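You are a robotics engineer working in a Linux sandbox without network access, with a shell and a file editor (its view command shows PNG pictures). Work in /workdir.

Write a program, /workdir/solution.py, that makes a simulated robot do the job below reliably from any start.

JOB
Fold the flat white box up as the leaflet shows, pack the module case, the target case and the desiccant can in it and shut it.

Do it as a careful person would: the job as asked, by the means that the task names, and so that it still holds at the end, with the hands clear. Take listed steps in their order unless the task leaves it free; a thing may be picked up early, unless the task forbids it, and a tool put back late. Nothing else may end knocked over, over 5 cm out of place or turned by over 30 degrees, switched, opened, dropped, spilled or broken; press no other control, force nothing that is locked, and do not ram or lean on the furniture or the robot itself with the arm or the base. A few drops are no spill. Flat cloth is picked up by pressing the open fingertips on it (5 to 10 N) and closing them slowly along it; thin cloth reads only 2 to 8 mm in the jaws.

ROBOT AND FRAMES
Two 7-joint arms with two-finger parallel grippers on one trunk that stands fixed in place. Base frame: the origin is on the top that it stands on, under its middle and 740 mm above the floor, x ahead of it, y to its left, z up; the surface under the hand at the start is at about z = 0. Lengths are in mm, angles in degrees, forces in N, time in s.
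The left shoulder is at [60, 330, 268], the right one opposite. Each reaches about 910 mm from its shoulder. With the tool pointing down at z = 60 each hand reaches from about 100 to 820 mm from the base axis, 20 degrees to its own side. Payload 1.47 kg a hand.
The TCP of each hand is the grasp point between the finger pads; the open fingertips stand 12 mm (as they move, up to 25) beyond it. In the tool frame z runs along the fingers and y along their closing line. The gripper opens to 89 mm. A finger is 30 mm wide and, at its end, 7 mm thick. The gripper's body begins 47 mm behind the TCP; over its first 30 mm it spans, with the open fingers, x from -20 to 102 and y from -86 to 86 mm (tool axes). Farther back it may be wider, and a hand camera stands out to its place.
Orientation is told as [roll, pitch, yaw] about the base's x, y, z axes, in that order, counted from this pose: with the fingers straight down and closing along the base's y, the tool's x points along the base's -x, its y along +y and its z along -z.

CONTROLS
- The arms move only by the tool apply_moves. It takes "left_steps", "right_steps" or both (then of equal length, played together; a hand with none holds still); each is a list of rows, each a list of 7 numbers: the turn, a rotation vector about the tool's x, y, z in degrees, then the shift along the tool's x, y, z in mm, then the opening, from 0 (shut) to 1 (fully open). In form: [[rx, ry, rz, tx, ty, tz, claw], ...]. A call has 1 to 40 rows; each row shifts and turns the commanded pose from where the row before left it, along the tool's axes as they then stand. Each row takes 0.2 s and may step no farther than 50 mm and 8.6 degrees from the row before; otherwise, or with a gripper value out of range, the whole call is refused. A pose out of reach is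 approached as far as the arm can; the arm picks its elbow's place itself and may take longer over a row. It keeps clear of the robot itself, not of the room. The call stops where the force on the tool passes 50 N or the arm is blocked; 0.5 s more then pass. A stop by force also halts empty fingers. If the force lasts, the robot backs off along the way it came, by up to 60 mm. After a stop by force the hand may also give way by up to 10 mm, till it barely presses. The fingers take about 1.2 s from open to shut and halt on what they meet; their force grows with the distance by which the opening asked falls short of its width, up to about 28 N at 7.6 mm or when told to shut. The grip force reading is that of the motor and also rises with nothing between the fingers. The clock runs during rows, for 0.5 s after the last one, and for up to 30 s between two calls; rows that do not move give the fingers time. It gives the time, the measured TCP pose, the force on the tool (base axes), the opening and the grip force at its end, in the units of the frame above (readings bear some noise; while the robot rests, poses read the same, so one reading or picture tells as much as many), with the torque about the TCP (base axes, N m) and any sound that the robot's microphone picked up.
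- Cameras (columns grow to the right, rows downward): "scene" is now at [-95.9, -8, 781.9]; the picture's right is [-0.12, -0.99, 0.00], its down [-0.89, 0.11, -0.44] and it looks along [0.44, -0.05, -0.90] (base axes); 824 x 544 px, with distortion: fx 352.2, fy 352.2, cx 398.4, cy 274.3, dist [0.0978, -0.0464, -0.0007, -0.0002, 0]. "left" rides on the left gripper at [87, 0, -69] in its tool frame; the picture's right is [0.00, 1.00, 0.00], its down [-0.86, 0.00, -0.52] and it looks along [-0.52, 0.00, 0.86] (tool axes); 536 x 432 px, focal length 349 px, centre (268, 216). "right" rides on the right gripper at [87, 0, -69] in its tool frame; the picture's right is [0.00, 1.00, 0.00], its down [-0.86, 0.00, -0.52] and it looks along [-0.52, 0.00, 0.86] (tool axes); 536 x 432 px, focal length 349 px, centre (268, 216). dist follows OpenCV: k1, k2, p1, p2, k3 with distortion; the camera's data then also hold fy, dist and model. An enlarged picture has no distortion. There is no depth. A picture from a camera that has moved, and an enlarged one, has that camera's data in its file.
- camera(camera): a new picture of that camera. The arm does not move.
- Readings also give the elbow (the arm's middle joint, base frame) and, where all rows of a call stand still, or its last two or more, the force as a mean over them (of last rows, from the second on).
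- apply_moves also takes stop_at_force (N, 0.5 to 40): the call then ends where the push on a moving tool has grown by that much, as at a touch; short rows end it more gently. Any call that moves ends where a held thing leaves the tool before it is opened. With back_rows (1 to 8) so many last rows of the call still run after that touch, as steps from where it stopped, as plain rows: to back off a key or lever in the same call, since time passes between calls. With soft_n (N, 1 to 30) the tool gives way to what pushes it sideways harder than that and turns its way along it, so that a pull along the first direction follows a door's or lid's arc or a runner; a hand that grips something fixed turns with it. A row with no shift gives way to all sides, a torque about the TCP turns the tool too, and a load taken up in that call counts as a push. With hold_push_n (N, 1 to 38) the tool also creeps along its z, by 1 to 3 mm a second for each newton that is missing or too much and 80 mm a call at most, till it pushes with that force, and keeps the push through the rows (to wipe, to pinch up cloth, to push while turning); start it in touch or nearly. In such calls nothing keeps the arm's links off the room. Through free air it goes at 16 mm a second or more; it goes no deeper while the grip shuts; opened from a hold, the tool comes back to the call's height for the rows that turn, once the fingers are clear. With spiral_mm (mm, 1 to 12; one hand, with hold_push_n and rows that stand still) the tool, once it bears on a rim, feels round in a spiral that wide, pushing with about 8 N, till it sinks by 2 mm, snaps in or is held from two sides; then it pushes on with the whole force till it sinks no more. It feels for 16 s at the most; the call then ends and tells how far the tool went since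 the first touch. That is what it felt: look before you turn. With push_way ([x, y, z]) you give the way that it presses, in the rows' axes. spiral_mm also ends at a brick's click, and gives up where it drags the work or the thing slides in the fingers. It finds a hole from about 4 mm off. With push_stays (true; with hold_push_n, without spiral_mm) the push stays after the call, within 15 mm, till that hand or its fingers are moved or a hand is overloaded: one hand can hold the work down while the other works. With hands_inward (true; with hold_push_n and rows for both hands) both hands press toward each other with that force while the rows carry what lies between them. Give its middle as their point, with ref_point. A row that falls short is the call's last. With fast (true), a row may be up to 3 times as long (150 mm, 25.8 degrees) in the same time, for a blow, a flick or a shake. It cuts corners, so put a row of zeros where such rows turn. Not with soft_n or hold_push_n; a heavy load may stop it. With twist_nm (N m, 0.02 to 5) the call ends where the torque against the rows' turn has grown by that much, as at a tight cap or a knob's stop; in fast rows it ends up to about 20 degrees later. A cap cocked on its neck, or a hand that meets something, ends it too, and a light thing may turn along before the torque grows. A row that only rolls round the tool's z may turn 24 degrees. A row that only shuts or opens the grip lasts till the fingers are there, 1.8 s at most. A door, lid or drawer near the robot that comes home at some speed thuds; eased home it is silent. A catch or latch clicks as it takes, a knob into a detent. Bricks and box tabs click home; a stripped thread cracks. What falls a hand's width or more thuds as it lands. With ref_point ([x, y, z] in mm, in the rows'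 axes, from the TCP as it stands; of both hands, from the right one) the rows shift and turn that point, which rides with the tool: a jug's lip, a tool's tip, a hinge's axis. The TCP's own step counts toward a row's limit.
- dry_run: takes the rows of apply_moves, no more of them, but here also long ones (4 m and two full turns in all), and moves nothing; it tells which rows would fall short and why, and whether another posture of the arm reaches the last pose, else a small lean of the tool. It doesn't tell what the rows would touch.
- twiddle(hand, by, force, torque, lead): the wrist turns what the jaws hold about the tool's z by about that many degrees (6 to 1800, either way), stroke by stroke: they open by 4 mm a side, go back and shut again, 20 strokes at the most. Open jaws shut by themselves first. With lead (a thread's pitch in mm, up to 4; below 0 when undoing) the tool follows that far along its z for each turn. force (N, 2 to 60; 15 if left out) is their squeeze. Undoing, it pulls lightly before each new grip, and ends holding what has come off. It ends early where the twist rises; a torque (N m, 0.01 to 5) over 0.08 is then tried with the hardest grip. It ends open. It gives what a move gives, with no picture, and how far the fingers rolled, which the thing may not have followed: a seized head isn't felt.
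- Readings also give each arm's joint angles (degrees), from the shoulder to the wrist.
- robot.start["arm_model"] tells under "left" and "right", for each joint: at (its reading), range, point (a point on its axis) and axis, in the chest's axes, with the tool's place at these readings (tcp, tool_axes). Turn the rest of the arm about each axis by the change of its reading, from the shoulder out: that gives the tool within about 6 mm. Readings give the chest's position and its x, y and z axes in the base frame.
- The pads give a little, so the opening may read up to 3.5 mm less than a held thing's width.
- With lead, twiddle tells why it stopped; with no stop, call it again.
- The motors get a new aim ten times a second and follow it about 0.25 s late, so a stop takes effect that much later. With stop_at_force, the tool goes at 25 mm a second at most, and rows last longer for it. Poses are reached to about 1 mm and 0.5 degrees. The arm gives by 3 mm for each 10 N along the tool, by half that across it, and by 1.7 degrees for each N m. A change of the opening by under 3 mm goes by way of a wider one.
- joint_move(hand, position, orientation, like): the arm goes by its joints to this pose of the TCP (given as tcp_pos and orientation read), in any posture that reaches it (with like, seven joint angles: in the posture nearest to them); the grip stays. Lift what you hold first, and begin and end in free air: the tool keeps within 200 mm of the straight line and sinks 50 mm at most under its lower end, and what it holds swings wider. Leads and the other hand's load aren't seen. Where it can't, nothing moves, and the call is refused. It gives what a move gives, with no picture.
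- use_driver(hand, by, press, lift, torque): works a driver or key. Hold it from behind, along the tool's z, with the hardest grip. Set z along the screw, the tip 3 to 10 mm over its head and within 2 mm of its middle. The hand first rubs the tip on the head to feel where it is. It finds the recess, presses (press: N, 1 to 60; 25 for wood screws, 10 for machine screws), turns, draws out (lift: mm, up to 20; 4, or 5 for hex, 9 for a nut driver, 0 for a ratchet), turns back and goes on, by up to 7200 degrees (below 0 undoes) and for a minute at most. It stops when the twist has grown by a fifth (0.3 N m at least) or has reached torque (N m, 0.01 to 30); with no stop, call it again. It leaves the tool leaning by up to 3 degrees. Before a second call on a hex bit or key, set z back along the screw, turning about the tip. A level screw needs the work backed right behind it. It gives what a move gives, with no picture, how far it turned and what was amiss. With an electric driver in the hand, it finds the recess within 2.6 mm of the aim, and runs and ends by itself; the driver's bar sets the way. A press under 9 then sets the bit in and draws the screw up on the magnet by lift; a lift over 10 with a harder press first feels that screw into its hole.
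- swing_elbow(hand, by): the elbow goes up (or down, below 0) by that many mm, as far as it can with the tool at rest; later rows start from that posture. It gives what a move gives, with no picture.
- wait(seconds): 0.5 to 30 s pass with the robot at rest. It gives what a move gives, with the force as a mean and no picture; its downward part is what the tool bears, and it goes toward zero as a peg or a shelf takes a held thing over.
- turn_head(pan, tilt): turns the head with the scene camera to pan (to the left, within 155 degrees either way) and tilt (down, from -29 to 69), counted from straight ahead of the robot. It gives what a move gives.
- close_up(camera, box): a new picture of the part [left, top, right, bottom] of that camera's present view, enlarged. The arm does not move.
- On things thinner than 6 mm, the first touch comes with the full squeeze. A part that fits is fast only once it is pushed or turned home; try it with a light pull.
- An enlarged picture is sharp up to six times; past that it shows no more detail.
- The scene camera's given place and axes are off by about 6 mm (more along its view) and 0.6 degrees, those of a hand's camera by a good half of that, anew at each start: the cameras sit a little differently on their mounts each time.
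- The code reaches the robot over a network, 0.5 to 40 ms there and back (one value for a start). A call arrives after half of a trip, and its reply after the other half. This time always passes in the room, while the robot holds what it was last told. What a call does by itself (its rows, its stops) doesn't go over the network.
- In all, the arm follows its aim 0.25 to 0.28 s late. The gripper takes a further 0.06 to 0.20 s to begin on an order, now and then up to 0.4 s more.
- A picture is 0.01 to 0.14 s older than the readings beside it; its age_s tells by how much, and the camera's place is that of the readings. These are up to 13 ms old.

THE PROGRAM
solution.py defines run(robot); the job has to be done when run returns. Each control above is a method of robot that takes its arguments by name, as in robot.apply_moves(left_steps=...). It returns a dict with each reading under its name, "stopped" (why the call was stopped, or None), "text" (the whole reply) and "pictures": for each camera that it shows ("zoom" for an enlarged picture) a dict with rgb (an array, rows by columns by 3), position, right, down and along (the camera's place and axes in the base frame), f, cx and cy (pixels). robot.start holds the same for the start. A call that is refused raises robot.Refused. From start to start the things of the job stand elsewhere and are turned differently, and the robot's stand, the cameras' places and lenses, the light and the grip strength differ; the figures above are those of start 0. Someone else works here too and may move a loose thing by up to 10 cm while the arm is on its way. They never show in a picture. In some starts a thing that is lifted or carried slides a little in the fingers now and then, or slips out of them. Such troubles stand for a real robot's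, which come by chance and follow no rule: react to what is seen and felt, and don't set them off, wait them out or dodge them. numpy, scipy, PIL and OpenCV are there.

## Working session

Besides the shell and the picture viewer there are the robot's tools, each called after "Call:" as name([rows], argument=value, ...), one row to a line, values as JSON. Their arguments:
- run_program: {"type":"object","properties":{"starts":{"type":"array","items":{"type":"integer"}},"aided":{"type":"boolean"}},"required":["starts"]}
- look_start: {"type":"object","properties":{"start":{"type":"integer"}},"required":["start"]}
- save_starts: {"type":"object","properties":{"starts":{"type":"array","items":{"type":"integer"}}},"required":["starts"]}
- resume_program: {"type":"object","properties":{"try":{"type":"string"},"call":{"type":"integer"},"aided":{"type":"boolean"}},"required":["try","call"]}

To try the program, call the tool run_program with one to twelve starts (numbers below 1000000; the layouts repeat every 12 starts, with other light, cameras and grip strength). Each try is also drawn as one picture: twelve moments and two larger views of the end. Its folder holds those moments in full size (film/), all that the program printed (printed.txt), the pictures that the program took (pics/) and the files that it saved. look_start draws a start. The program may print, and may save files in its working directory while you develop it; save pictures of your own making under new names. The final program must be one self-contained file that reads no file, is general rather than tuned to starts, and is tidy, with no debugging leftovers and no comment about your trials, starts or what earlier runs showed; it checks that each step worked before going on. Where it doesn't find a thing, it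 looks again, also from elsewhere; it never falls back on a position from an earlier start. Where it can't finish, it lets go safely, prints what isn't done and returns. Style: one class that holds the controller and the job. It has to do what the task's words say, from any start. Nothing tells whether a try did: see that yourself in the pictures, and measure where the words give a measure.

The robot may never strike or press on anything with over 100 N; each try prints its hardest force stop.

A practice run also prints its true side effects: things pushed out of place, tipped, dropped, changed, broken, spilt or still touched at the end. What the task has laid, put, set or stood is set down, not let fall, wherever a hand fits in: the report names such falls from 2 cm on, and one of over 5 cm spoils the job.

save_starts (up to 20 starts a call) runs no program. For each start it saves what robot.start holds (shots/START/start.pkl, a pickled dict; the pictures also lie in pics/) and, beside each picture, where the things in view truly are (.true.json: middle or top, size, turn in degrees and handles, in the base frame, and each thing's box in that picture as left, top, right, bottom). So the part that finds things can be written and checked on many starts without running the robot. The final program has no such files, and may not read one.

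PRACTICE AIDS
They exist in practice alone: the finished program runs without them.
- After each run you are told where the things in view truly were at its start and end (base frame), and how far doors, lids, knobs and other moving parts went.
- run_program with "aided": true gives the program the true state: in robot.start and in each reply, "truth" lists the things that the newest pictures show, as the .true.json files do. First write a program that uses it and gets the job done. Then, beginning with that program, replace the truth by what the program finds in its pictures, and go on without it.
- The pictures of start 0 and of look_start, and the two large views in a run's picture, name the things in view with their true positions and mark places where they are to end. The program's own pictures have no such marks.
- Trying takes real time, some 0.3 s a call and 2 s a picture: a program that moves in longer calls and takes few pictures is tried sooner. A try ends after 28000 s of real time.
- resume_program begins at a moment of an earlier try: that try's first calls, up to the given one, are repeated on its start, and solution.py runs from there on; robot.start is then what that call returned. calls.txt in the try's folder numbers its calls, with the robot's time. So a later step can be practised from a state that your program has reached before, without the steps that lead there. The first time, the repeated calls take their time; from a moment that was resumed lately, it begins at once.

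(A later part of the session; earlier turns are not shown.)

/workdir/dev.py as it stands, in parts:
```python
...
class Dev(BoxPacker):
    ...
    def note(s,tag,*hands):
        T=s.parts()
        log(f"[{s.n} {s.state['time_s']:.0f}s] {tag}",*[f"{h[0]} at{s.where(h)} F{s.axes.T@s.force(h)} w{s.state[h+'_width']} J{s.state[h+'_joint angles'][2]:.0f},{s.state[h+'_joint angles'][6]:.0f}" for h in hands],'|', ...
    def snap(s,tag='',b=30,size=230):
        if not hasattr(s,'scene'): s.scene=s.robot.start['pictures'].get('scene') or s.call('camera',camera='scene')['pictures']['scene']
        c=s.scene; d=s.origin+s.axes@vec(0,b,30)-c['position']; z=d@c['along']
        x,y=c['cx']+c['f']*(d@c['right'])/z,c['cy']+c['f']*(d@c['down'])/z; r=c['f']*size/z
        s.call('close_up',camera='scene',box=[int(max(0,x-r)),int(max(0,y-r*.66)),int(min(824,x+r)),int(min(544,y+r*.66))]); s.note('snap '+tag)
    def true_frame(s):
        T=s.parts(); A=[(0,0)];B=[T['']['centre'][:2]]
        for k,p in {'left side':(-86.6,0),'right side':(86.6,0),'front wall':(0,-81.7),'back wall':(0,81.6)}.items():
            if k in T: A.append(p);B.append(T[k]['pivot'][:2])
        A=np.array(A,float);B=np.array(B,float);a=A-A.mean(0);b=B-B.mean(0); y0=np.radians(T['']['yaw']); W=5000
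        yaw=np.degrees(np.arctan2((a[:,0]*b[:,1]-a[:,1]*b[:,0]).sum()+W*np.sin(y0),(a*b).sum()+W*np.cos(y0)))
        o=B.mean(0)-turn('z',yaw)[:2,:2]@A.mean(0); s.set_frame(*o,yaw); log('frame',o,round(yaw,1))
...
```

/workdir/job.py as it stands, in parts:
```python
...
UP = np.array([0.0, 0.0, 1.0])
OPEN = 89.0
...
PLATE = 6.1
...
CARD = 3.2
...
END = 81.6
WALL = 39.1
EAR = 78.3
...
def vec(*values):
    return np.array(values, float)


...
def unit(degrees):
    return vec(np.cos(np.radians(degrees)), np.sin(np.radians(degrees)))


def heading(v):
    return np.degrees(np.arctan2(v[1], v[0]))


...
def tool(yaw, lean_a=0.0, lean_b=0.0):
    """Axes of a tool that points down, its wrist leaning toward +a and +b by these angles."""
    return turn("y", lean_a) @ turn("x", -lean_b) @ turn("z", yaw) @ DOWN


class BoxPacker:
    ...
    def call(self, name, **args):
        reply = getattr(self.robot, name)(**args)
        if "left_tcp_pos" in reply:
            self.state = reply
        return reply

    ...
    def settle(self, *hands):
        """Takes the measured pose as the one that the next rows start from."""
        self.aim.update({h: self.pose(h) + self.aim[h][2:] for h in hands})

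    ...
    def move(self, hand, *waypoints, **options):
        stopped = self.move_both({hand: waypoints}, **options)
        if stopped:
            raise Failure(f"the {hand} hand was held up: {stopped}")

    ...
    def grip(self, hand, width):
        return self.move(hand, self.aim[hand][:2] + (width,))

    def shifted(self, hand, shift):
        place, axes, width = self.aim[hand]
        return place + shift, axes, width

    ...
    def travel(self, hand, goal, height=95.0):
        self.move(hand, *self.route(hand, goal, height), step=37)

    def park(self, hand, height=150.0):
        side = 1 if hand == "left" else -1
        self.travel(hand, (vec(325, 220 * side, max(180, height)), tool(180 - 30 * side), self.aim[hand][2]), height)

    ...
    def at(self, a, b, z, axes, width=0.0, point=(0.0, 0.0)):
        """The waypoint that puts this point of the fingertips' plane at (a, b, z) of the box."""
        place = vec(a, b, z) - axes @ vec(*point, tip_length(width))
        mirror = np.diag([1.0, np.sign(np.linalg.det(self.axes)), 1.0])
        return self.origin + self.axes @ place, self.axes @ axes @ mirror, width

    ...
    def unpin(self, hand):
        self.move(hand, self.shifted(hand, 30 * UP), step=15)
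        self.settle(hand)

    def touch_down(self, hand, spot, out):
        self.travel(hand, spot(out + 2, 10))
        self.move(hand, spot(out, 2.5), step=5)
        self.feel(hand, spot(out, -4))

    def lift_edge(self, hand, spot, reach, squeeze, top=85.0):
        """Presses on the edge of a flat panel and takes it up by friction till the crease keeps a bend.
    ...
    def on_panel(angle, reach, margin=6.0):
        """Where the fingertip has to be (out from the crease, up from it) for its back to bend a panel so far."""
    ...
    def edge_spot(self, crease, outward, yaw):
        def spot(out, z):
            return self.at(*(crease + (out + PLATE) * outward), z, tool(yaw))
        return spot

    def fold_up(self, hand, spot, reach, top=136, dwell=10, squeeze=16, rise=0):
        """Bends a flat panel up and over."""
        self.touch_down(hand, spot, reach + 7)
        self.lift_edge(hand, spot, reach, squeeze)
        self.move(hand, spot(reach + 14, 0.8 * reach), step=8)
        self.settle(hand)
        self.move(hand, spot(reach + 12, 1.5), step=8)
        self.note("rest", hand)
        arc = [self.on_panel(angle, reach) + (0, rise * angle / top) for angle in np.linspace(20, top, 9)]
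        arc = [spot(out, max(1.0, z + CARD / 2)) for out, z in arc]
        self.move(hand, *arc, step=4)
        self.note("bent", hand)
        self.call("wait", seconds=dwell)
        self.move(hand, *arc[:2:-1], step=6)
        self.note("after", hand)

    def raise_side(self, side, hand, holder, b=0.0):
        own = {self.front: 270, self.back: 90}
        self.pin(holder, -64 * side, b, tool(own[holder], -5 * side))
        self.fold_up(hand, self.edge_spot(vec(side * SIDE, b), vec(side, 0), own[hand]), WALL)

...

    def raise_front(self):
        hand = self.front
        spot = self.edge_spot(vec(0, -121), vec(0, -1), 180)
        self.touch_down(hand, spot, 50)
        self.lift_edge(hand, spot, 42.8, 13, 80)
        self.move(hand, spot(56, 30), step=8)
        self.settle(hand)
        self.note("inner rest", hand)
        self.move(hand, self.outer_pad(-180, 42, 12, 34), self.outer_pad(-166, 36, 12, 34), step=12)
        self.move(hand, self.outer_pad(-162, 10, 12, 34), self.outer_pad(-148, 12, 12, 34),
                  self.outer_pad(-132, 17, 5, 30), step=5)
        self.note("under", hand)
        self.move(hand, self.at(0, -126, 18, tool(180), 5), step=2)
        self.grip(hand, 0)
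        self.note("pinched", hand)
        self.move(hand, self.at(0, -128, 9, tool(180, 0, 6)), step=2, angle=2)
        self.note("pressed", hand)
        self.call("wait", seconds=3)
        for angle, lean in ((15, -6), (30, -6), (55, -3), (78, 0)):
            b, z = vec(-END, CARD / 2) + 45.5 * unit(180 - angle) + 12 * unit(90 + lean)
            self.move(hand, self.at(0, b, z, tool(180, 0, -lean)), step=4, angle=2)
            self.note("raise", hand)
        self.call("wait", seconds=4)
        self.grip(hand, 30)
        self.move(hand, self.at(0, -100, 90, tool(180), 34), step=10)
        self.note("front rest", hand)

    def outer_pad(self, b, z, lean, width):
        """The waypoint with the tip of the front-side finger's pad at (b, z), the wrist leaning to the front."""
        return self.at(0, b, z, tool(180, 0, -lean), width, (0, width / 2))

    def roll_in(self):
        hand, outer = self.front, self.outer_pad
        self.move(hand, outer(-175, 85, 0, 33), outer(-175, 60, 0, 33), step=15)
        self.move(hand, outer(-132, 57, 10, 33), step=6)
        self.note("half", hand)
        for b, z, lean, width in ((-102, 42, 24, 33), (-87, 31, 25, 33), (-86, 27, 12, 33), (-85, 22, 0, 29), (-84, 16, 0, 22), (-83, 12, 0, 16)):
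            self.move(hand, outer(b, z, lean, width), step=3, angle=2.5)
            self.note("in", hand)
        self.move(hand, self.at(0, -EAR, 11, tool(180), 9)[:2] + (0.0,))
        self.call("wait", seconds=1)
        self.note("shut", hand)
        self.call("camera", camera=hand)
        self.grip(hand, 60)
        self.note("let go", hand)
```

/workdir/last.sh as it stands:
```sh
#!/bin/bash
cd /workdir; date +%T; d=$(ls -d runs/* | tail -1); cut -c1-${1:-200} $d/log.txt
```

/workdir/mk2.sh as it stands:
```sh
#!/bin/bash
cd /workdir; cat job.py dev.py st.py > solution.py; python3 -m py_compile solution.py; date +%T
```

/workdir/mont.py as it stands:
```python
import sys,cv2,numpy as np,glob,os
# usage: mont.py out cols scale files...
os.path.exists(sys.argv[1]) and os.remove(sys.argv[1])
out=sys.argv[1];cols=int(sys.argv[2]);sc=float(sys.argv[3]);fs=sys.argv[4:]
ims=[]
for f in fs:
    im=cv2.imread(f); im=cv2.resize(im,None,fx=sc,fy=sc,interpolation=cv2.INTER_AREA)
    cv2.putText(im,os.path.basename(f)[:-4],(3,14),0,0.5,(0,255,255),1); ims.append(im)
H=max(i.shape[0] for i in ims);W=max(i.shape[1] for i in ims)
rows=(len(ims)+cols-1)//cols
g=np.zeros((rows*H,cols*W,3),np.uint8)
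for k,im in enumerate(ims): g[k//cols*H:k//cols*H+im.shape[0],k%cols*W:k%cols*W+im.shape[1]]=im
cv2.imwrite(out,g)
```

View /workdir/start0/pics/000_scene.png

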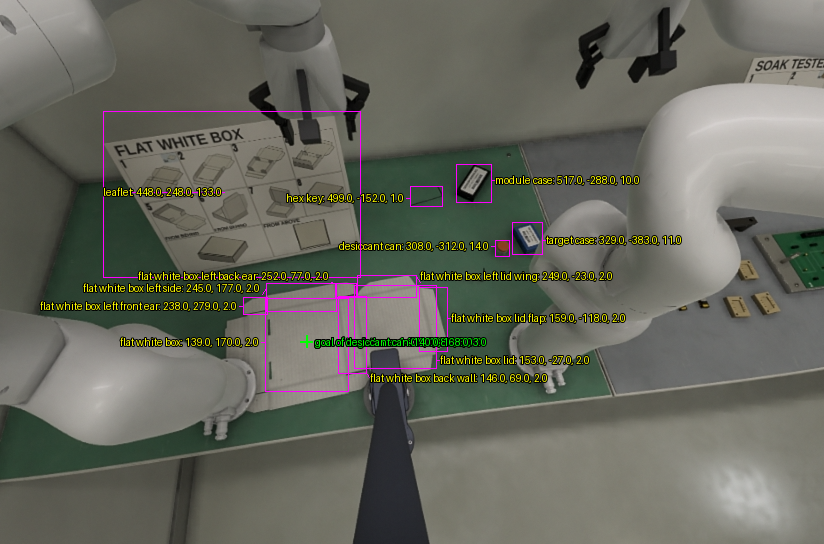

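```bash
cd /workdir
python3 - <<'E'
s=open('job.py').read()
s=s.replace('''    def outer_pad(self''','''    def astride(self, far, near):
        """The waypoint that puts the fingertips' outer edges at these two (a, z) over the back ears."""
        span, (a, z) = vec(*far) - near, (vec(*far) + near) / 2
        return self.at(a, EAR + 5, z, tool(270, -heading(span)), min(OPEN, np.linalg.norm(span) - 2 * PLATE))

    def hold_sides(self):
        """Presses both back ears down, one after the other, which draws the sides upright."""
        hand = self.back
        self.travel(hand, self.astride((55, 56), (-46, 62)))
        self.move(hand, self.astride((55, 40), (-46, 46)), step=5)
        self.note("over", hand)
        self.move(hand, self.astride((47, 31), (-53.7, 41)), step=2)
        self.note("first", hand)
        self.move(hand, self.astride((47, 31), (-53.7, 39)), self.astride((47, 31), (-46, 30.5)), step=0.8)
        self.note("second", hand)
        self.move(hand, *[self.aim[hand]] * 3, hold_push_n=12, push_stays=True)
        self.note("held", hand)

    def outer_pad(self''')
open('job.py','w').write(s)
E
cat > st.py <<'E'
def stage(robot):
    c=Dev(robot,113); c.origin=vec(250,10,0); c.snap(); c.true_frame()
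    c.move('right', c.outer_pad(-175, 85, 0, 33), step=15)
    c.unpin('left'); c.hold_sides(); c.call('camera',camera='left')
    c.roll_in()
    c.call('camera',camera='left')
    c.unpin('left'); c.park('right'); c.snap()
E
./mk2.sh; sed -n 108,116p runs/031_start5/calls.txt | cut -c1-150
```

```text
14:53:22
108 270.1 s apply_moves
109 271.6 s apply_moves
110 273.2 s apply_moves
111 277.7 s wait
112 279.7 s apply_moves
113 281.1 s apply_moves
114 282.8 s apply_moves
115 284.7 s apply_moves
116 287.1 s apply_moves
```

Call:
resume_program(try="031_start5", call=113, aided=true)

```text
start 5: the program ran to its end; ended at 318 s after 27 calls; force stops 0; side effects: none; picture: runs/032_start5/film.png
truly, at the start (base frame, mm): flat white box middle [151.0, 62.0, 2.0], turned 4.0 degrees; module case middle [413.0, -608.0, 10.0], turned -53.0 degrees; flat white box inside top [151.0, 63.0, 3.0], turned 4.0 degrees; target case middle [367.0, -454.0, 11.0], turned -54.0 degrees; desiccant can middle [248.0, -412.0, 16.0], turned 45.0 degrees; leaflet middle [507.0, 48.0, 133.0], turned -96.0 degrees; flat white box right front ear middle [264.0, -33.0, 2.0], turned to 0.0 degrees (shut 90.0, open 0.0); flat white box right side middle [257.0, 69.0, 2.0], turned to 0.0 degrees (shut 90.0, open 0.0); flat white box inner wall middle [162.0, -85.0, 2.0], turned to 0.0 degrees (shut 90.0, open 0.0); flat white box wall top middle [160.0, -62.0, 2.0], turned to 0.0 degrees (shut 90.0, open 0.0); flat white box front wall middle [158.0, -39.0, 2.0], turned to -0.0 degrees (shut 90.0, open 0.0); hex key middle [499.0, -352.0, 1.0], turned -78.0 degrees; flat white box right back ear middle [249.0, 170.0, 2.0], turned to 0.0 degrees (shut 90.0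, open 0.0); test socket middle [182.0, -979.0, 6.0], turned -84.0 degrees; test socket middle [100.0, -979.0, 6.0], turned -95.0 degrees; hex key middle [259.0, -412.0, 2.0], turned -104.0 degrees
truly, at the end (base frame, mm): flat white box middle [250.0, 13.0, 2.0], turned 0.0 degrees; module case middle [413.0, -608.0, 10.0], turned -53.0 degrees; flat white box inside top [250.0, 15.0, 3.0], turned 0.0 degrees; target case middle [367.0, -454.0, 11.0], turned -54.0 degrees; desiccant can middle [248.0, -412.0, 16.0], turned 45.0 degrees; flat white box back wall middle [250.0, 115.0, 2.0], turned to 0.1 degrees (shut 90.0, open 0.0); flat white box right back ear middle [321.0, 99.0, 25.0], turned to 68.1 degrees (shut 90.0, open 0.0); flat white box left back ear middle [182.0, 95.0, 25.0], turned to 82.1 degrees (shut 90.0, open 0.0); flat white box right side middle [341.0, 13.0, 21.0], turned to 76.4 degrees (shut 90.0, open 0.0); flat white box left side middle [160.0, 14.0, 21.0], turned to 79.6 degrees (shut 90.0, open 0.0); flat white box lid middle [250.0, 211.0, 2.0], turned to -0.1 degrees (shut 90.0, open 0.0); flat white box left lid wing middle [154.0, 213.0, 2.0], turned to 0.0 degrees (shut 90.0, open 0.0); flat white box inner wall middle [249.0, -80.0, 50.0], turned to 76.2 degrees (shut 90.0, open 0.0); flat white box right front ear middle [317.0, -67.0, 26.0], turned to 84.8 degrees (shut 90.0, open 0.0); flat white box front wall middle [249.0, -80.0, 17.0], turned to 52.2 degrees (shut 90.0, open 0.0); flat white box left front ear middle [183.0, -69.0, 25.0], turned to 80.1 degrees (shut 90.0, open 0.0)
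truly, parts that move: flat white box right front ear turns from 90 (shut) to 0 (open) degrees: 0 at the start, 0 to 145.7 on the way, 84.8 at the end; flat white box right side turns from 90 (shut) to 0 (open) degrees: 0 at the start, 0 to 92.4 on the way, 76.4 at the end; flat white box inner wall turns from 90 (shut) to 0 (open) degrees: 0 at the start, 0 to 136 on the way, 76.2 at the end; flat white box wall top turns from 90 (shut) to 0 (open) degrees: 0 at the start, 0 to 32.9 on the way, 14.7 at the end; flat white box front wall turns from 90 (shut) to 0 (open) degrees: -0 at the start, -0.3 to 90.8 on the way, 52.2 at the end; flat white box right back ear turns from 90 (shut) to 0 (open) degrees: 0 at the start, 0 to 79.5 on the way, 68.1 at the end; flat white box back wall turns from 90 (shut) to 0 (open) degrees: 0.2 at the start, 0.1 to 0.7 on the way, 0.1 at the end; flat white box left back ear turns from 90 (shut) to 0 (open) degrees: 83.7 at the start, 82.1 to 86.6 on the way, 82.1 at the end
```

```bash
cd /workdir && ./last.sh 220; ls runs/032*/pics
```

```text
14:57:13
[115 281s] snap  | LS=77 RS=75 LF=80 LB=84 RB=78 FW=41 WT=10 IW=32 [252, 11, 1] 0.0 0
frame [251.6  10.6] -0.3
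[119 289s] over l at[ 4.1 83.1 43.5] F[-0.1  0.3  0.2] w89.0 J28,128 | LS=77 RS=75 LF=80 LB=84 RB=78 FW=41 WT=10 IW=32 [252, 11, 2] 0.0 0
[120 291s] first l at[-4.1 83.6 36.6] F[-1.1  0.3  1.1] w89.0 J28,127 | LS=77 RS=87 LF=80 LB=84 RB=77 FW=41 WT=10 IW=32 [252, 11, 2] 0.0 0
[121 293s] second l at[-0.2 83.3 31.2] F[-0.3 -0.8  3.5] w79.0 J31,132 | LS=89 RS=88 LF=84 LB=84 RB=77 FW=40 WT=10 IW=32 [252, 11, 2] 0.0 0
[122 294s] held l at[ 0.  83.4 26.1] F[ 1.5 -0.4  3.7] w81.4 J32,133 | LS=87 RS=86 LF=82 LB=84 RB=78 FW=40 WT=10 IW=32 [252, 11, 2] 0.0 0
[125 298s] half r at[   1.4 -114.6   59.6] F[ 0.4 -0.9  0.1] w32.3 J3,34 | LS=92 RS=92 LF=89 LB=87 RB=80 FW=62 WT=14 IW=44 [252, 11, 2] 0.0 0
[126 300s] in r at[  0.7 -87.2  48.4] F[ 0.  -1.4  3.2] w32.9 J-18,7 | LS=92 RS=92 LF=89 LB=85 RB=77 FW=81 WT=18 IW=56 [252, 11, 2] 0.0 0
[127 302s] in r at[  1.  -70.3  38.3] F[-0.2 -0.1  6.1] w33.9 J-27,-5 | LS=92 RS=92 LF=90 LB=85 RB=76 FW=91 WT=25 IW=73 [252, 11, 2] 0.0 0
[128 304s] in r at[  1.  -67.1  32.3] F[-1.7  1.   5.7] w34.7 J-6,34 | LS=92 RS=92 LF=90 LB=85 RB=76 FW=91 WT=26 IW=90 [252, 11, 2] 0.0 0
[129 305s] in r at[  0.9 -68.9  24.6] F[-1.6 -1.4  8.9] w32.8 J1,55 | LS=92 RS=92 LF=90 LB=84 RB=76 FW=91 WT=26 IW=116 [252, 11, 2] 0.0 0
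[130 307s] in r at[  1.5 -72.   15.7] F[1.4 1.1 2.2] w23.3 J1,55 | LS=92 RS=92 LF=90 LB=84 RB=76 FW=89 WT=19 IW=131 [252, 11, 2] 0.0 0
[131 308s] in r at[  1.4 -73.4  13.9] F[ 1.5 -2.2  7.6] w19.2 J1,55 | LS=92 RS=92 LF=90 LB=84 RB=76 FW=91 WT=20 IW=136 [252, 11, 2] 0.0 0
[133 311s] shut r at[  1.3 -75.1  11.6] F[0.2 0.8 4.2] w15.8 J1,55 | LS=92 RS=92 LF=90 LB=84 RB=76 FW=91 WT=33 IW=132 [252, 11, 2] 0.0 0
[135 313s] let go r at[  0.9 -75.3  15.4] F[-1.1 -1.  -0.9] w59.5 J1,56 | LS=92 RS=92 LF=90 RF=90 LB=85 RB=76 FW=58 WT=15 IW=76 [252, 11, 2] 0.0 1
  <137> stopped in row 2 (left hand): the held thing left the tool; the commanded pose is now the measured one
[140 318s] snap  | LS=80 RS=76 LF=80 RF=85 LB=82 RB=68 FW=52 IW=76 [250, 13, 2] 0.0 0
154_scene.json
154_scene.png
155_zoom.json
155_zoom.png
163_left.json
163_left.png
175_right.json
175_right.png
177_left.json
177_left.png
182_zoom.json
182_zoom.png
```

```bash
cd /workdir && python3 mont.py pics/m.png 3 1 runs/032_start5/pics/163_left.png runs/032_start5/pics/175_right.png runs/032_start5/pics/177_left.png
```

```text
(no output)
```

View /workdir/pics/m.png

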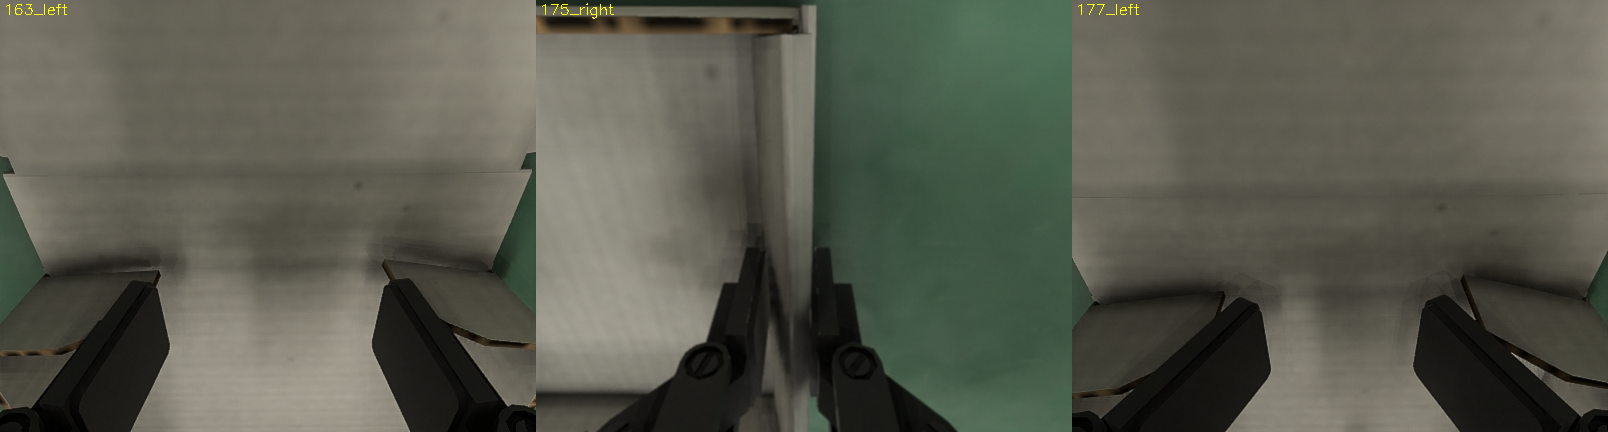

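```bash
cd /workdir
python3 - <<'E'
s=open('job.py').read()
i=s.index('    def raise_front'); j=s.index('    def astride')
s=s[:i]+'''    def crease_roll(self):
        hand = self.front
        spot = self.edge_spot(vec(0, -121), vec(0, -1), 180)
        self.touch_down(hand, spot, 50)
        self.lift_edge(hand, spot, 42.8, 13, 70)
        self.move(hand, spot(56, 30), step=8)
        self.settle(hand)
        self.note("inner rest", hand)
        self.move(hand, spot(52, 2), step=8)
        for out, z in ((30, 9), (14, 7), (6, 8), (0, 9), (-6, 10), (-13, 11)):
            self.move(hand, spot(out, z), step=4)
            self.note("low", hand)
        self.call("wait", seconds=4)
        self.move(hand, spot(25, 20), spot(30, 60), step=10)
        self.note("roll rest", hand)

    def raise_front(self):
        hand = self.front
        self.move(hand, self.at(0, -121, 56, tool(180), 50), step=6)
        self.move(hand, self.at(0, -122, 24, tool(180), 50), step=10)
        self.move(hand, self.at(0, -122, 24, tool(180), 5), step=2)
        self.grip(hand, 0)
        self.note("pinched", hand)
        for angle, lean in ((20, 4), (45, 8), (70, 10)):
            b, z = vec(-END, CARD / 2) + WALL * unit(180 - angle) + 22 * unit(90 - lean)
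            self.move(hand, self.at(0, b, z, tool(180, 0, lean)), step=4, angle=2)
            self.note("raise", hand)
        self.call("wait", seconds=2)
        self.grip(hand, 50)
        self.move(hand, self.at(0, -100, 90, tool(180), 50), step=10)
        self.note("front rest", hand)

'''+s[j:]
s=s.replace("hold_push_n=12, push_stays=True)\n        self.note(\"held\"","hold_push_n=5, push_stays=True)\n        self.note(\"held\"")
open('job.py','w').write(s)
E
cat > st.py <<'E'
def stage(robot):
    c=Dev(robot,93); c.origin=vec(250,10,0); c.snap(); c.true_frame()
    c.crease_roll(); c.raise_front()
    c.move('right', c.outer_pad(-175, 85, 0, 33), step=15)
    c.unpin('left'); c.hold_sides()
    c.roll_in()
    c.call('camera',camera='left')
    c.grip('left',50); c.unpin('left'); c.park('right'); c.snap()
E
./mk2.sh
```

```text
14:58:17
```

Call:
resume_program(try="031_start5", call=93, aided=true)

```text
start 5: the program ran to its end; ended at 323 s after 52 calls; force stops 0; side effects: none; picture: runs/033_start5/film.png
truly, at the start (base frame, mm): flat white box middle [151.0, 62.0, 2.0], turned 4.0 degrees; module case middle [413.0, -608.0, 10.0], turned -53.0 degrees; flat white box inside top [151.0, 63.0, 3.0], turned 4.0 degrees; target case middle [367.0, -454.0, 11.0], turned -54.0 degrees; desiccant can middle [248.0, -412.0, 16.0], turned 45.0 degrees; leaflet middle [507.0, 48.0, 133.0], turned -96.0 degrees; flat white box right front ear middle [264.0, -33.0, 2.0], turned to 0.0 degrees (shut 90.0, open 0.0); flat white box right side middle [257.0, 69.0, 2.0], turned to 0.0 degrees (shut 90.0, open 0.0); flat white box inner wall middle [162.0, -85.0, 2.0], turned to 0.0 degrees (shut 90.0, open 0.0); flat white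 box wall top middle [160.0, -62.0, 2.0], turned to 0.0 degrees (shut 90.0, open 0.0); flat white box front wall middle [158.0, -39.0, 2.0], turned to -0.0 degrees (shut 90.0, open 0.0); hex key middle [499.0, -352.0, 1.0], turned -78.0 degrees; flat white box right back ear middle [249.0, 170.0, 2.0], turned to 0.0 degrees (shut 90.0, open 0.0); test socket middle [182.0, -979.0, 6.0], turned -84.0 degrees; test socket middle [100.0, -979.0, 6.0], turned -95.0 degrees; hex key middle [259.0, -412.0, 2.0], turned -104.0 degrees
truly, at the end (base frame, mm): flat white box middle [252.0, 25.0, 2.0], turned 0.0 degrees; module case middle [413.0, -608.0, 10.0], turned -53.0 degrees; flat white box inside top [252.0, 27.0, 3.0], turned 0.0 degrees; target case middle [367.0, -454.0, 11.0], turned -54.0 degrees; desiccant can middle [248.0, -412.0, 16.0], turned 45.0 degrees; flat white box back wall middle [252.0, 127.0, 2.0], turned to -0.0 degrees (shut 90.0, open 0.0); flat white box left back ear middle [184.0, 106.0, 25.0], turned to 83.7 degrees (shut 90.0, open 0.0); flat white box right back ear middle [321.0, 108.0, 24.0], turned to 77.7 degrees (shut 90.0, open 0.0); flat white box left side middle [162.0, 26.0, 21.0], turned to 79.6 degrees (shut 90.0, open 0.0); flat white box right side middle [342.0, 25.0, 21.0], turned to 79.6 degrees (shut 90.0, open 0.0); flat white box lid middle [253.0, 223.0, 2.0], turned to 0.0 degrees (shut 90.0, open 0.0); flat white box right front ear middle [317.0, -55.0, 25.0], turned to 84.9 degrees (shut 90.0, open 0.0); flat white box left front ear middle [185.0, -57.0, 25.0], turned to 80.1 degrees (shut 90.0, open 0.0); flat white box front wall middle [251.0, -74.0, 10.0], turned to 25.5 degrees (shut 90.0, open 0.0);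 flat white box left lid wing middle [156.0, 226.0, 2.0], turned to 0.0 degrees (shut 90.0, open 0.0); flat white box inner wall middle [251.0, -84.0, 43.0], turned to 17.4 degrees (shut 90.0, open 0.0)
truly, parts that move: flat white box right front ear turns from 90 (shut) to 0 (open) degrees: 0 at the start, 0 to 145.7 on the way, 84.9 at the end; flat white box right side turns from 90 (shut) to 0 (open) degrees: 0 at the start, 0 to 92.3 on the way, 79.6 at the end; flat white box inner wall turns from 90 (shut) to 0 (open) degrees: 0 at the start, -0.1 to 54 on the way, 17.4 at the end; flat white box wall top turns from 90 (shut) to 0 (open) degrees: 0 at the start, 0 to 118.4 on the way, 97.2 at the end; flat white box front wall turns from 90 (shut) to 0 (open) degrees: -0 at the start, -0.1 to 64.6 on the way, 25.5 at the end; flat white box right back ear turns from 90 (shut) to 0 (open) degrees: 0 at the start, 0 to 92.6 on the way, 77.7 at the end; flat white box back wall turns from 90 (shut) to 0 (open) degrees: 0.2 at the start, 0 to 0.2 on the way, -0 at the end; flat white box left back ear turns from 90 (shut) to 0 (open) degrees: 83.7 at the start, 83.1 to 97.2 on the way, 83.7 at the end
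```

```bash
cd /workdir && ./last.sh 220; ls runs/033*/pics
```

```text
15:03:41
[95 241s] snap  | LS=78 RS=75 LF=80 RF=85 LB=84 RB=78 [252, 10, 1] 0.0 0
frame [251.6  10. ] -0.1
[99 247s] edge r at[  -0.6 -170.3    0. ] F[ 2.9 -6.8  2.1] w0.0 J9,38 | LS=78 RS=75 LF=80 RF=85 LB=84 RB=78 [252, 10, 1] 0.0 0
[100 251s] lifted r at[  -1.1 -162.8   26. ] F[  2.6 -13.4   3.9] w0.0 J10,39 | LS=78 RS=75 LF=80 RF=85 LB=84 RB=78 FW=7 WT=13 IW=12 [252, 10, 1] 0.0 0
[101 253s] on r at[  -1.1 -141.8   38.4] F[-3.5 -7.9  9.5] w0.0 J12,41 | LS=78 RS=75 LF=80 RF=85 LB=84 RB=78 WT=28 IW=47 [252, 10, 1] 0.0 0
[102 255s] inner rest r at[  -1.  -183.2   30.8] F[-0.2 -0.2 -1.2] w0.0 J8,35 | LS=78 RS=75 LF=80 RF=85 LB=84 RB=78 WT=10 IW=19 [252, 10, 1] 0.0 0
[104 258s] low r at[  -0.  -158.2    9.5] F[-0.6 -5.4  3.4] w0.0 J11,40 | LS=78 RS=75 LF=80 RF=85 LB=84 RB=78 WT=23 IW=40 [252, 10, 1] 0.0 0
[105 259s] low r at[   0.1 -141.2    7.5] F[ 0.1 -3.7  2.1] w0.0 J13,42 | LS=78 RS=75 LF=80 RF=85 LB=84 RB=78 FW=6 WT=29 IW=54 [252, 10, 1] 0.0 0
[106 260s] low r at[   0.  -137.8    7.3] F[  4.8 -15.3   4.7] w0.0 J14,44 | LS=78 RS=75 LF=80 RF=85 LB=84 RB=78 FW=3 WT=45 IW=51 [252, 11, 1] 0.0 0
[107 262s] low r at[   0.1 -129.5    7.7] F[ 1.5 -8.4  2.4] w0.0 J14,45 | LS=78 RS=75 LF=80 RF=85 LB=84 RB=78 FW=2 WT=90 IW=41 [252, 11, 1] 0.0 0
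[108 262s] low r at[  -0.2 -125.1    8.3] F[  1.6 -10.1   2.3] w0.0 J15,46 | LS=78 RS=75 LF=84 RF=85 LB=84 RB=78 FW=3 WT=105 IW=36 [252, 11, 1] 0.0 0
[109 263s] low r at[  -0.6 -122.3    8.9] F[  5.1 -16.9   2.1] w0.0 J15,47 | LS=78 RS=75 LF=88 RF=88 LB=84 RB=78 FW=5 WT=118 IW=26 [251, 11, 1] 0.0 0
[111 270s] roll rest r at[   0.8 -156.    58.7] F[-0.3 -0.7 -0.3] w0.0 J11,39 | LS=78 RS=75 LF=80 RF=85 LB=84 RB=78 WT=68 IW=26 [251, 11, 1] 0.0 0
[115 276s] pinched r at[   0.6 -122.    23.5] F[ 1.8 -1.8 -0.2] w3.0 J15,44 | LS=78 RS=75 LF=80 RF=85 LB=84 RB=78 WT=66 IW=24 [251, 11, 1] 0.0 0
[116 277s] raise r at[   0.7 -117.7   34.4] F[ 1.3 -2.7 -3.1] w3.0 J18,50 | LS=78 RS=75 LF=80 RF=85 LB=84 RB=78 FW=17 WT=62 IW=16 [251, 11, 1] 0.0 0
[117 279s] raise r at[   0.8 -107.7   48.5] F[ 2.8 -4.  -3.2] w3.0 J21,56 | LS=78 RS=75 LF=80 RF=85 LB=84 RB=78 FW=40 WT=48 IW=11 [251, 11, 1] 0.0 0
[118 280s] raise r at[  0.8 -93.2  58. ] F[-0.2 -5.4  1.4] w3.1 J22,59 | LS=77 RS=75 LF=82 RF=85 LB=84 RB=78 FW=64 WT=37 [251, 11, 1] 0.0 0
[121 287s] front rest r at[  2.  -98.3  89.2] F[ 0.9 -0.1 -0.3] w50.6 J16,45 | LS=77 RS=75 LF=80 RF=85 LB=84 RB=78 FW=33 WT=58 IW=13 [251, 11, 1] 0.0 0
[125 294s] over l at[ 6.  82.2 42.7] F[-1.1 -0.4  0.8] w88.8 J29,128 | LS=77 RS=76 LF=80 RF=85 LB=84 RB=78 FW=33 WT=58 IW=13 [251, 11, 2] 0.0 0
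[126 296s] first l at[-2.  82.6 35.9] F[-1.   0.7  1.3] w89.1 J28,127 | LS=77 RS=90 LF=80 RF=85 LB=84 RB=77 FW=33 WT=58 IW=13 [251, 11, 2] 0.0 0
[127 298s] second l at[ 1.5 82.3 31.9] F[-0.   0.3  3.7] w81.4 J31,133 | LS=86 RS=86 LF=80 RF=85 LB=83 RB=77 FW=32 WT=58 IW=13 [251, 11, 2] 0.0 0
[128 300s] held l at[ 2.2 82.4 29.9] F[0.5 1.1 2.7] w81.4 J31,133 | LS=88 RS=88 LF=82 RF=85 LB=83 RB=77 FW=32 WT=58 IW=13 [251, 11, 2] 0.0 0
[130 303s] half r at[   0.8 -114.    58. ] F[ 0.2 -0.1  0.4] w32.9 J7,31 | LS=90 RS=91 LF=86 RF=86 LB=84 RB=78 FW=36 WT=71 IW=16 [251, 11, 2] 0.0 0
[131 305s] in r at[  1.3 -85.7  47.6] F[ 1.6 -1.6  0.2] w33.1 J-12,2 | LS=91 RS=91 LF=87 RF=87 LB=84 RB=78 FW=33 WT=80 IW=18 [251, 11, 2] 0.0 0
[132 307s] in r at[  1.4 -73.8  35.6] F[ 0.9 -9.3  8.5] w36.4 J-17,-8 | LS=92 RS=92 LF=90 RF=89 LB=94 RB=88 FW=35 WT=108 IW=14 [252, 20, 2] 0.0 0
[133 309s] in r at[  1.  -71.7  31.3] F[  0.3 -11.4  10.3] w37.3 J-0,32 | LS=92 RS=92 LF=90 RF=89 LB=95 RB=89 FW=36 WT=107 IW=15 [252, 21, 2] 0.0 0
[134 311s] in r at[  1.3 -72.   24.9] F[ -0.2 -12.7  14.6] w35.9 J6,54 | LS=92 RS=92 LF=90 RF=89 LB=97 RB=92 FW=38 WT=104 IW=17 [252, 25, 2] 0.0 0
[135 313s] in r at[  1.8 -67.8  18.5] F[-1.4  2.7  8.4] w33.0 J6,54 | LS=92 RS=92 LF=90 RF=89 LB=97 RB=92 FW=38 WT=100 IW=23 [252, 25, 2] 0.0 0
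[136 314s] in r at[  1.9 -68.   16.7] F[-2.5  2.7 12.2] w30.8 J6,54 | LS=92 RS=92 LF=90 RF=89 LB=97 RB=93 FW=35 WT=99 IW=25 [252, 25, 2] 0.0 0
[138 316s] shut r at[  1.9 -73.   14. ] F[-1.1  1.6  9.7] w31.6 J6,53 | LS=92 RS=92 LF=89 RF=89 LB=97 RB=93 FW=26 WT=100 IW=28 [252, 25, 2] 0.0 0
[140 318s] let go r at[  1.8 -72.9  19.4] F[-0.4 -1.5  3.2] w62.7 J6,53 | LS=92 RS=92 LF=89 RF=89 LB=97 RB=93 FW=21 WT=96 IW=24 [252, 25, 2] 0.0 0
[145 323s] snap  | LS=80 RS=80 LF=80 RF=85 LB=84 RB=78 FW=26 [252, 25, 2] 0.0 0
131_scene.json
131_scene.png
132_zoom.json
132_zoom.png
180_right.json
180_right.png
183_left.json
183_left.png
187_zoom.json
187_zoom.png
```

```bash
cd /workdir
python3 - <<'E'
s=open('job.py').read()
i=s.index('    def fold_up'); j=s.index('    def raise_side')
s=s[:i]+'''    def fold_up(self, hand, spot, reach, top=136, dwell=10, squeeze=16):
        """Bends a flat panel up and over."""
        self.touch_down(hand, spot, reach + 7)
        self.lift_edge(hand, spot, reach, squeeze)
        self.move(hand, spot(reach + 14, 0.8 * reach), step=8)
        self.settle(hand)
        self.push_over(hand, spot, reach, top, dwell)

    def push_over(self, hand, spot, reach, top, dwell):
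        """Bends a panel that already stands off the table on to this angle, and keeps it there a while."""
        self.move(hand, spot(reach + 12, 1.5), step=8)
        self.note("rest", hand)
        arc = [self.on_panel(angle, reach) for angle in np.linspace(20, top, 9)]
        arc = [spot(out, max(1.0, z + CARD / 2)) for out, z in arc]
        self.move(hand, *arc, step=4)
        self.note("bent", hand)
        self.call("wait", seconds=dwell)
        self.move(hand, *arc[:2:-1], step=6)
        self.note("after", hand)

'''+s[j:]
s=s.replace("(0, 9), (-6, 10), (-13, 11)):","(0, 9), (-8, 10.5)):")
s=s.replace("((20, 4), (45, 8), (70, 10))","((20, 4), (40, 8), (60, 12))")
s=s.replace('''        self.call("wait", seconds=2)
        self.grip(hand, 50)
        self.move(hand, self.at(0, -100, 90, tool(180), 50), step=10)
        self.note("front rest", hand)
''','''        self.grip(hand, 50)
        spot = self.edge_spot(vec(0, -END), vec(0, -1), 180)
        self.move(hand, self.at(0, -100, 76, tool(180), 50), spot(WALL + 12, 70), step=10)
        self.push_over(hand, spot, WALL, 96, 5)
''')
i=s.index('        self.move(hand, outer(-175, 85'); j=s.index('            self.move(hand, outer(b, z')
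s=s[:i]+'''        self.move(hand, outer(-150, 50, 22, 33), step=15)
        self.note("half", hand)
        for b, z, lean, width in ((-117, 45, 25, 33), (-97, 30, 25, 33), (-85, 31, 25, 33), (-85, 27, 12, 33), (-84, 22, 0, 29), (-84, 16, 0, 22), (-83, 12, 0, 16)):
'''+s[j:]
open('job.py','w').write(s)
E
cat > st.py <<'E'
def stage(robot):
    c=Dev(robot,93); c.origin=vec(250,10,0); c.snap(); c.true_frame()
    c.crease_roll(); c.raise_front()
    c.move('right', c.outer_pad(-160, 50, 10, 33), step=15)
    c.unpin('left'); c.hold_sides()
    c.roll_in()
    c.call('camera',camera='left')
    c.grip('left',50); c.unpin('left'); c.park('right'); c.snap()
E
./mk2.sh
```

```text
15:04:18
```

Call:
resume_program(try="031_start5", call=93, aided=true)

```text
start 5: the program ran to its end; ended at 335 s after 55 calls; force stops 0; side effects: none; picture: runs/034_start5/film.png
truly, at the start (base frame, mm): flat white box middle [151.0, 62.0, 2.0], turned 4.0 degrees; module case middle [413.0, -608.0, 10.0], turned -53.0 degrees; flat white box inside top [151.0, 63.0, 3.0], turned 4.0 degrees; target case middle [367.0, -454.0, 11.0], turned -54.0 degrees; desiccant can middle [248.0, -412.0, 16.0], turned 45.0 degrees; leaflet middle [507.0, 48.0, 133.0], turned -96.0 degrees; flat white box right front ear middle [264.0, -33.0, 2.0], turned to 0.0 degrees (shut 90.0, open 0.0); flat white box right side middle [257.0, 69.0, 2.0], turned to 0.0 degrees (shut 90.0, open 0.0); flat white box inner wall middle [162.0, -85.0, 2.0], turned to 0.0 degrees (shut 90.0, open 0.0); flat white box wall top middle [160.0, -62.0, 2.0], turned to 0.0 degrees (shut 90.0, open 0.0); flat white box front wall middle [158.0, -39.0, 2.0], turned to -0.0 degrees (shut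 90.0, open 0.0); hex key middle [499.0, -352.0, 1.0], turned -78.0 degrees; flat white box right back ear middle [249.0, 170.0, 2.0], turned to 0.0 degrees (shut 90.0, open 0.0); test socket middle [182.0, -979.0, 6.0], turned -84.0 degrees; test socket middle [100.0, -979.0, 6.0], turned -95.0 degrees; hex key middle [259.0, -412.0, 2.0], turned -104.0 degrees
truly, at the end (base frame, mm): flat white box middle [252.0, 11.0, 2.0], turned 0.0 degrees; module case middle [413.0, -608.0, 10.0], turned -53.0 degrees; flat white box inside top [252.0, 13.0, 3.0], turned 0.0 degrees; target case middle [367.0, -454.0, 11.0], turned -54.0 degrees; desiccant can middle [248.0, -412.0, 16.0], turned 45.0 degrees; flat white box back wall middle [252.0, 113.0, 2.0], turned to 0.1 degrees (shut 90.0, open 0.0); flat white box left back ear middle [184.0, 93.0, 25.0], turned to 82.5 degrees (shut 90.0, open 0.0); flat white box right back ear middle [321.0, 95.0, 24.0], turned to 76.2 degrees (shut 90.0, open 0.0); flat white box left side middle [162.0, 12.0, 21.0], turned to 79.5 degrees (shut 90.0, open 0.0); flat white box right side middle [342.0, 11.0, 21.0], turned to 79.6 degrees (shut 90.0, open 0.0); flat white box lid middle [253.0, 209.0, 2.0], turned to -0.1 degrees (shut 90.0, open 0.0); flat white box inner wall middle [251.0, -73.0, 50.0], turned to 31.2 degrees (shut 90.0, open 0.0); flat white box left lid wing middle [156.0, 212.0, 2.0], turned to 0.0 degrees (shut 90.0, open 0.0); flat white box right lid wing middle [349.0, 211.0, 2.0], turned to 0.0 degrees (shut 90.0, open 0.0); flat white box right front ear middle [318.0, -69.0, 25.0], turned to 84.9 degrees (shut 90.0, open 0.0); flat white box front wall middle [251.0, -82.0, 18.0], turned to 54.7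 degrees (shut 90.0, open 0.0)
truly, parts that move: flat white box right front ear turns from 90 (shut) to 0 (open) degrees: 0 at the start, 0 to 125.8 on the way, 84.9 at the end; flat white box right side turns from 90 (shut) to 0 (open) degrees: 0 at the start, 0 to 92.3 on the way, 79.6 at the end; flat white box inner wall turns from 90 (shut) to 0 (open) degrees: 0 at the start, 0 to 58.6 on the way, 31.2 at the end; flat white box wall top turns from 90 (shut) to 0 (open) degrees: 0 at the start, 0 to 109.9 on the way, 62.4 at the end; flat white box front wall turns from 90 (shut) to 0 (open) degrees: -0 at the start, -0.2 to 96.5 on the way, 54.7 at the end; flat white box right back ear turns from 90 (shut) to 0 (open) degrees: 0 at the start, 0 to 77.9 on the way, 76.2 at the end; flat white box back wall turns from 90 (shut) to 0 (open) degrees: 0.2 at the start, 0 to 0.2 on the way, 0.1 at the end; flat white box left back ear turns from 90 (shut) to 0 (open) degrees: 83.6 at the start, 82.5 to 84.2 on the way, 82.5 at the end
```

```bash
cd /workdir && ./last.sh 220; ls runs/034*/pics
```

```text
15:09:27
[95 241s] snap  | LS=78 RS=75 LF=80 RF=85 LB=84 RB=78 [252, 10, 1] 0.0 0
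frame [251.6  10. ] -0.1
[99 247s] edge r at[  -0.6 -170.3    0. ] F[ 2.4 -6.3  2.2] w0.0 J10,38 | LS=78 RS=75 LF=80 RF=85 LB=84 RB=78 [252, 10, 1] 0.0 0
[100 251s] lifted r at[  -1.2 -162.7   26.3] F[  3.3 -12.3   3.3] w0.0 J10,40 | LS=78 RS=75 LF=80 RF=85 LB=84 RB=78 FW=7 WT=13 IW=12 [251, 10, 1] 0.0 0
[101 253s] on r at[  -1.2 -141.9   38.3] F[-3.9 -7.7  8.9] w0.0 J12,42 | LS=78 RS=75 LF=80 RF=85 LB=84 RB=78 WT=28 IW=46 [251, 10, 1] 0.0 0
[102 255s] inner rest r at[  -2.  -183.8   30.1] F[-1.  -0.5  0.2] w0.0 J8,35 | LS=78 RS=75 LF=80 RF=85 LB=84 RB=78 WT=10 IW=19 [251, 10, 1] 0.0 0
[104 258s] low r at[   0.6 -158.3    9.4] F[-0.5 -4.9  2.9] w0.0 J11,40 | LS=78 RS=75 LF=80 RF=85 LB=84 RB=78 WT=23 IW=40 [251, 10, 1] 0.0 0
[105 259s] low r at[   0.7 -141.3    8.4] F[-0.2 -3.4  3. ] w0.0 J13,42 | LS=78 RS=75 LF=80 RF=85 LB=84 RB=78 FW=5 WT=29 IW=55 [252, 11, 1] 0.0 0
[106 261s] low r at[   0.7 -136.9    8. ] F[  3.8 -13.5   4.6] w0.0 J14,44 | LS=78 RS=75 LF=80 RF=85 LB=84 RB=78 FW=3 WT=49 IW=53 [251, 11, 1] 0.0 0
[107 262s] low r at[   0.5 -128.8    8.8] F[ 1.7 -8.1  2.8] w0.0 J14,45 | LS=78 RS=75 LF=80 RF=85 LB=84 RB=78 FW=4 WT=89 IW=43 [251, 11, 1] 0.0 0
[108 263s] low r at[  -0.1 -123.8    9.1] F[  2.4 -12.3   3.7] w0.0 J15,46 | LS=78 RS=75 LF=84 RF=85 LB=84 RB=78 FW=4 WT=108 IW=32 [251, 11, 1] 0.0 0
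[110 270s] roll rest r at[   1.4 -155.2   60.9] F[-0.2 -0.   0.2] w0.0 J11,39 | LS=78 RS=75 LF=80 RF=85 LB=84 RB=78 WT=62 IW=26 [251, 11, 1] 0.0 0
[114 275s] pinched r at[   1.  -122.2   24.6] F[ 0.9 -2.2  0.6] w3.3 J15,44 | LS=78 RS=75 LF=80 RF=85 LB=84 RB=78 WT=66 IW=24 [251, 11, 1] 0.0 0
[115 277s] raise r at[   1.4 -117.7   35.8] F[ 1.2 -3.6 -3.5] w3.3 J18,51 | LS=78 RS=75 LF=80 RF=85 LB=84 RB=78 FW=17 WT=61 IW=17 [251, 11, 1] 0.0 0
[116 278s] raise r at[   1.4 -109.8   47. ] F[ 3.4 -7.3 -0.7] w3.3 J21,56 | LS=78 RS=75 LF=80 RF=85 LB=84 RB=78 FW=36 WT=52 IW=12 [251, 11, 1] 0.0 0
[117 279s] raise r at[  1.2 -97.5  56.5] F[ 3.  -5.5  1.2] w3.3 J23,60 | LS=78 RS=75 LF=80 RF=85 LB=84 RB=78 FW=56 WT=39 IW=8 [251, 11, 1] 0.0 0
[120 286s] rest r at[   0.5 -137.1    1.8] F[0.6 0.  0. ] w0.0 J15,42 | LS=78 RS=75 LF=80 RF=85 LB=84 RB=78 FW=20 WT=62 IW=25 [251, 11, 1] 0.0 0
[121 290s] bent r at[  0.3 -92.3  26. ] F[ 2.2 -9.6  3.6] w0.0 J19,49 | LS=77 RS=76 LF=120 RF=118 LB=84 RB=78 FW=95 WT=49 IW=24 [251, 11, 1] 0.0 0
[123 298s] after r at[   0.5 -117.7   16.9] F[-0.1 -0.3  0.5] w0.0 J17,44 | LS=75 RS=76 LF=80 RF=85 LB=84 RB=78 FW=55 WT=50 IW=23 [251, 11, 1] 0.0 0
[127 305s] over l at[ 4.  82.5 42.6] F[0.4 0.5 0.9] w88.8 J28,129 | LS=75 RS=76 LF=80 RF=85 LB=84 RB=78 FW=55 WT=50 IW=23 [251, 11, 2] 0.0 0
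[128 307s] first l at[-2.9 82.9 36. ] F[ 0.1 -0.2  1.3] w88.8 J28,127 | LS=75 RS=89 LF=80 RF=86 LB=84 RB=77 FW=54 WT=50 IW=23 [251, 11, 2] 0.0 0
[129 309s] second l at[ 0.7 82.9 31. ] F[0.2 1.6 2.8] w79.4 J31,133 | LS=89 RS=89 LF=86 RF=86 LB=83 RB=77 FW=54 WT=50 IW=23 [251, 11, 2] 0.0 0
[130 310s] held l at[ 0.8 82.4 30.1] F[0.2 0.9 3. ] w79.8 J31,133 | LS=90 RS=90 LF=87 RF=87 LB=84 RB=77 FW=54 WT=50 IW=23 [251, 11, 2] 0.0 0
[131 311s] half r at[   0.4 -135.1   55.8] F[ 0.1  0.4 -0.7] w32.8 J-9,9 | LS=92 RS=92 LF=88 RF=88 LB=84 RB=77 FW=54 WT=50 IW=23 [251, 11, 2] 0.0 0
[132 314s] in r at[   0.5 -101.2   51.3] F[ 0.  -0.6  0.8] w32.8 J-15,4 | LS=92 RS=92 LF=88 RF=88 LB=84 RB=78 FW=54 WT=58 IW=23 [251, 11, 2] 0.0 0
[133 316s] in r at[  1.5 -81.9  37.7] F[-0.5 -1.   0.4] w32.8 J-21,-6 | LS=92 RS=92 LF=89 RF=89 LB=84 RB=78 FW=66 WT=79 IW=29 [251, 11, 2] 0.0 0
[134 318s] in r at[  1.  -70.7  37.7] F[-0.6 -2.7  2.1] w33.6 J-21,-6 | LS=92 RS=92 LF=89 RF=89 LB=84 RB=78 FW=82 WT=70 IW=28 [251, 11, 2] 0.0 0
[135 319s] in r at[  0.6 -69.3  30.9] F[-0.4 -0.1  2. ] w32.7 J-3,32 | LS=92 RS=92 LF=89 RF=89 LB=84 RB=78 FW=84 WT=81 IW=34 [251, 11, 2] 0.0 0
[136 321s] in r at[  0.7 -69.6  24.2] F[-2.5 -3.6  6.7] w30.3 J5,55 | LS=92 RS=92 LF=89 RF=89 LB=84 RB=78 FW=85 WT=86 IW=47 [251, 11, 2] 0.0 0
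  <137> stopped in row 3 (right hand): the held thing left the tool; the commanded pose is now the measured one
[138 323s] in r at[  0.9 -71.3  18.2] F[1.  3.  2.8] w23.1 J5,54 | LS=92 RS=92 LF=90 RF=90 LB=84 RB=78 FW=90 WT=98 IW=49 [251, 11, 2] 0.0 0
[139 325s] in r at[  1.1 -72.3  16.2] F[-4.1  2.6 10.9] w19.9 J4,53 | LS=92 RS=92 LF=90 RF=90 LB=84 RB=78 FW=89 WT=98 IW=56 [251, 11, 2] 0.0 0
[141 328s] shut r at[  1.2 -73.1  16.3] F[-4.2  5.8 10.9] w19.6 J4,53 | LS=92 RS=92 LF=90 RF=90 LB=84 RB=78 FW=88 WT=98 IW=59 [251, 11, 2] 0.0 0
[143 330s] let go r at[  1.1 -73.1  19.9] F[ 1.  -1.  -0.1] w60.7 J4,52 | LS=92 RS=92 LF=89 RF=89 LB=84 FW=56 WT=62 IW=31 [251, 11, 2] 0.0 0
[148 335s] snap  | LS=80 RS=80 RF=85 LB=82 RB=76 FW=55 IW=31 [252, 11, 2] 0.0 0
132_scene.json
132_scene.png
133_zoom.json
133_zoom.png
185_right.json
185_right.png
187_left.json
187_left.png
191_zoom.json
191_zoom.png
```

```bash
cd /workdir && python3 - <<'E'
s=open('job.py').read()
s=s.replace("(-84, 22, 0, 29), (-84, 16, 0, 22), (-83, 12, 0, 16)):","(-83, 22, 0, 30), (-83, 12, 0, 26), (-83, 5, 0, 26)):")
s=s.replace('''        self.move(hand, self.at(0, -EAR, 11, tool(180), 9)[:2] + (0.0,))
        self.call("wait", seconds=1)
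        self.note("shut", hand)
''','''        self.move(hand, outer(-83, 6, 0, 9), step=1.5)
        self.note("closing", hand)
        self.grip(hand, 0)
        self.note("shut", hand)
        self.move(hand, self.shifted(hand, -3 * UP), step=1)
        self.note("down", hand)
''')
open('job.py','w').write(s)
E
cat > st.py <<'E'
def stage(robot):
    c=Dev(robot,130); c.origin=vec(250,10,0); c.snap(); c.true_frame()
    c.roll_in()
    c.call('camera',camera='left')
    c.grip('left',50); c.unpin('left'); c.park('right'); c.snap()
E
./mk2.sh
```

```text
15:09:45
```

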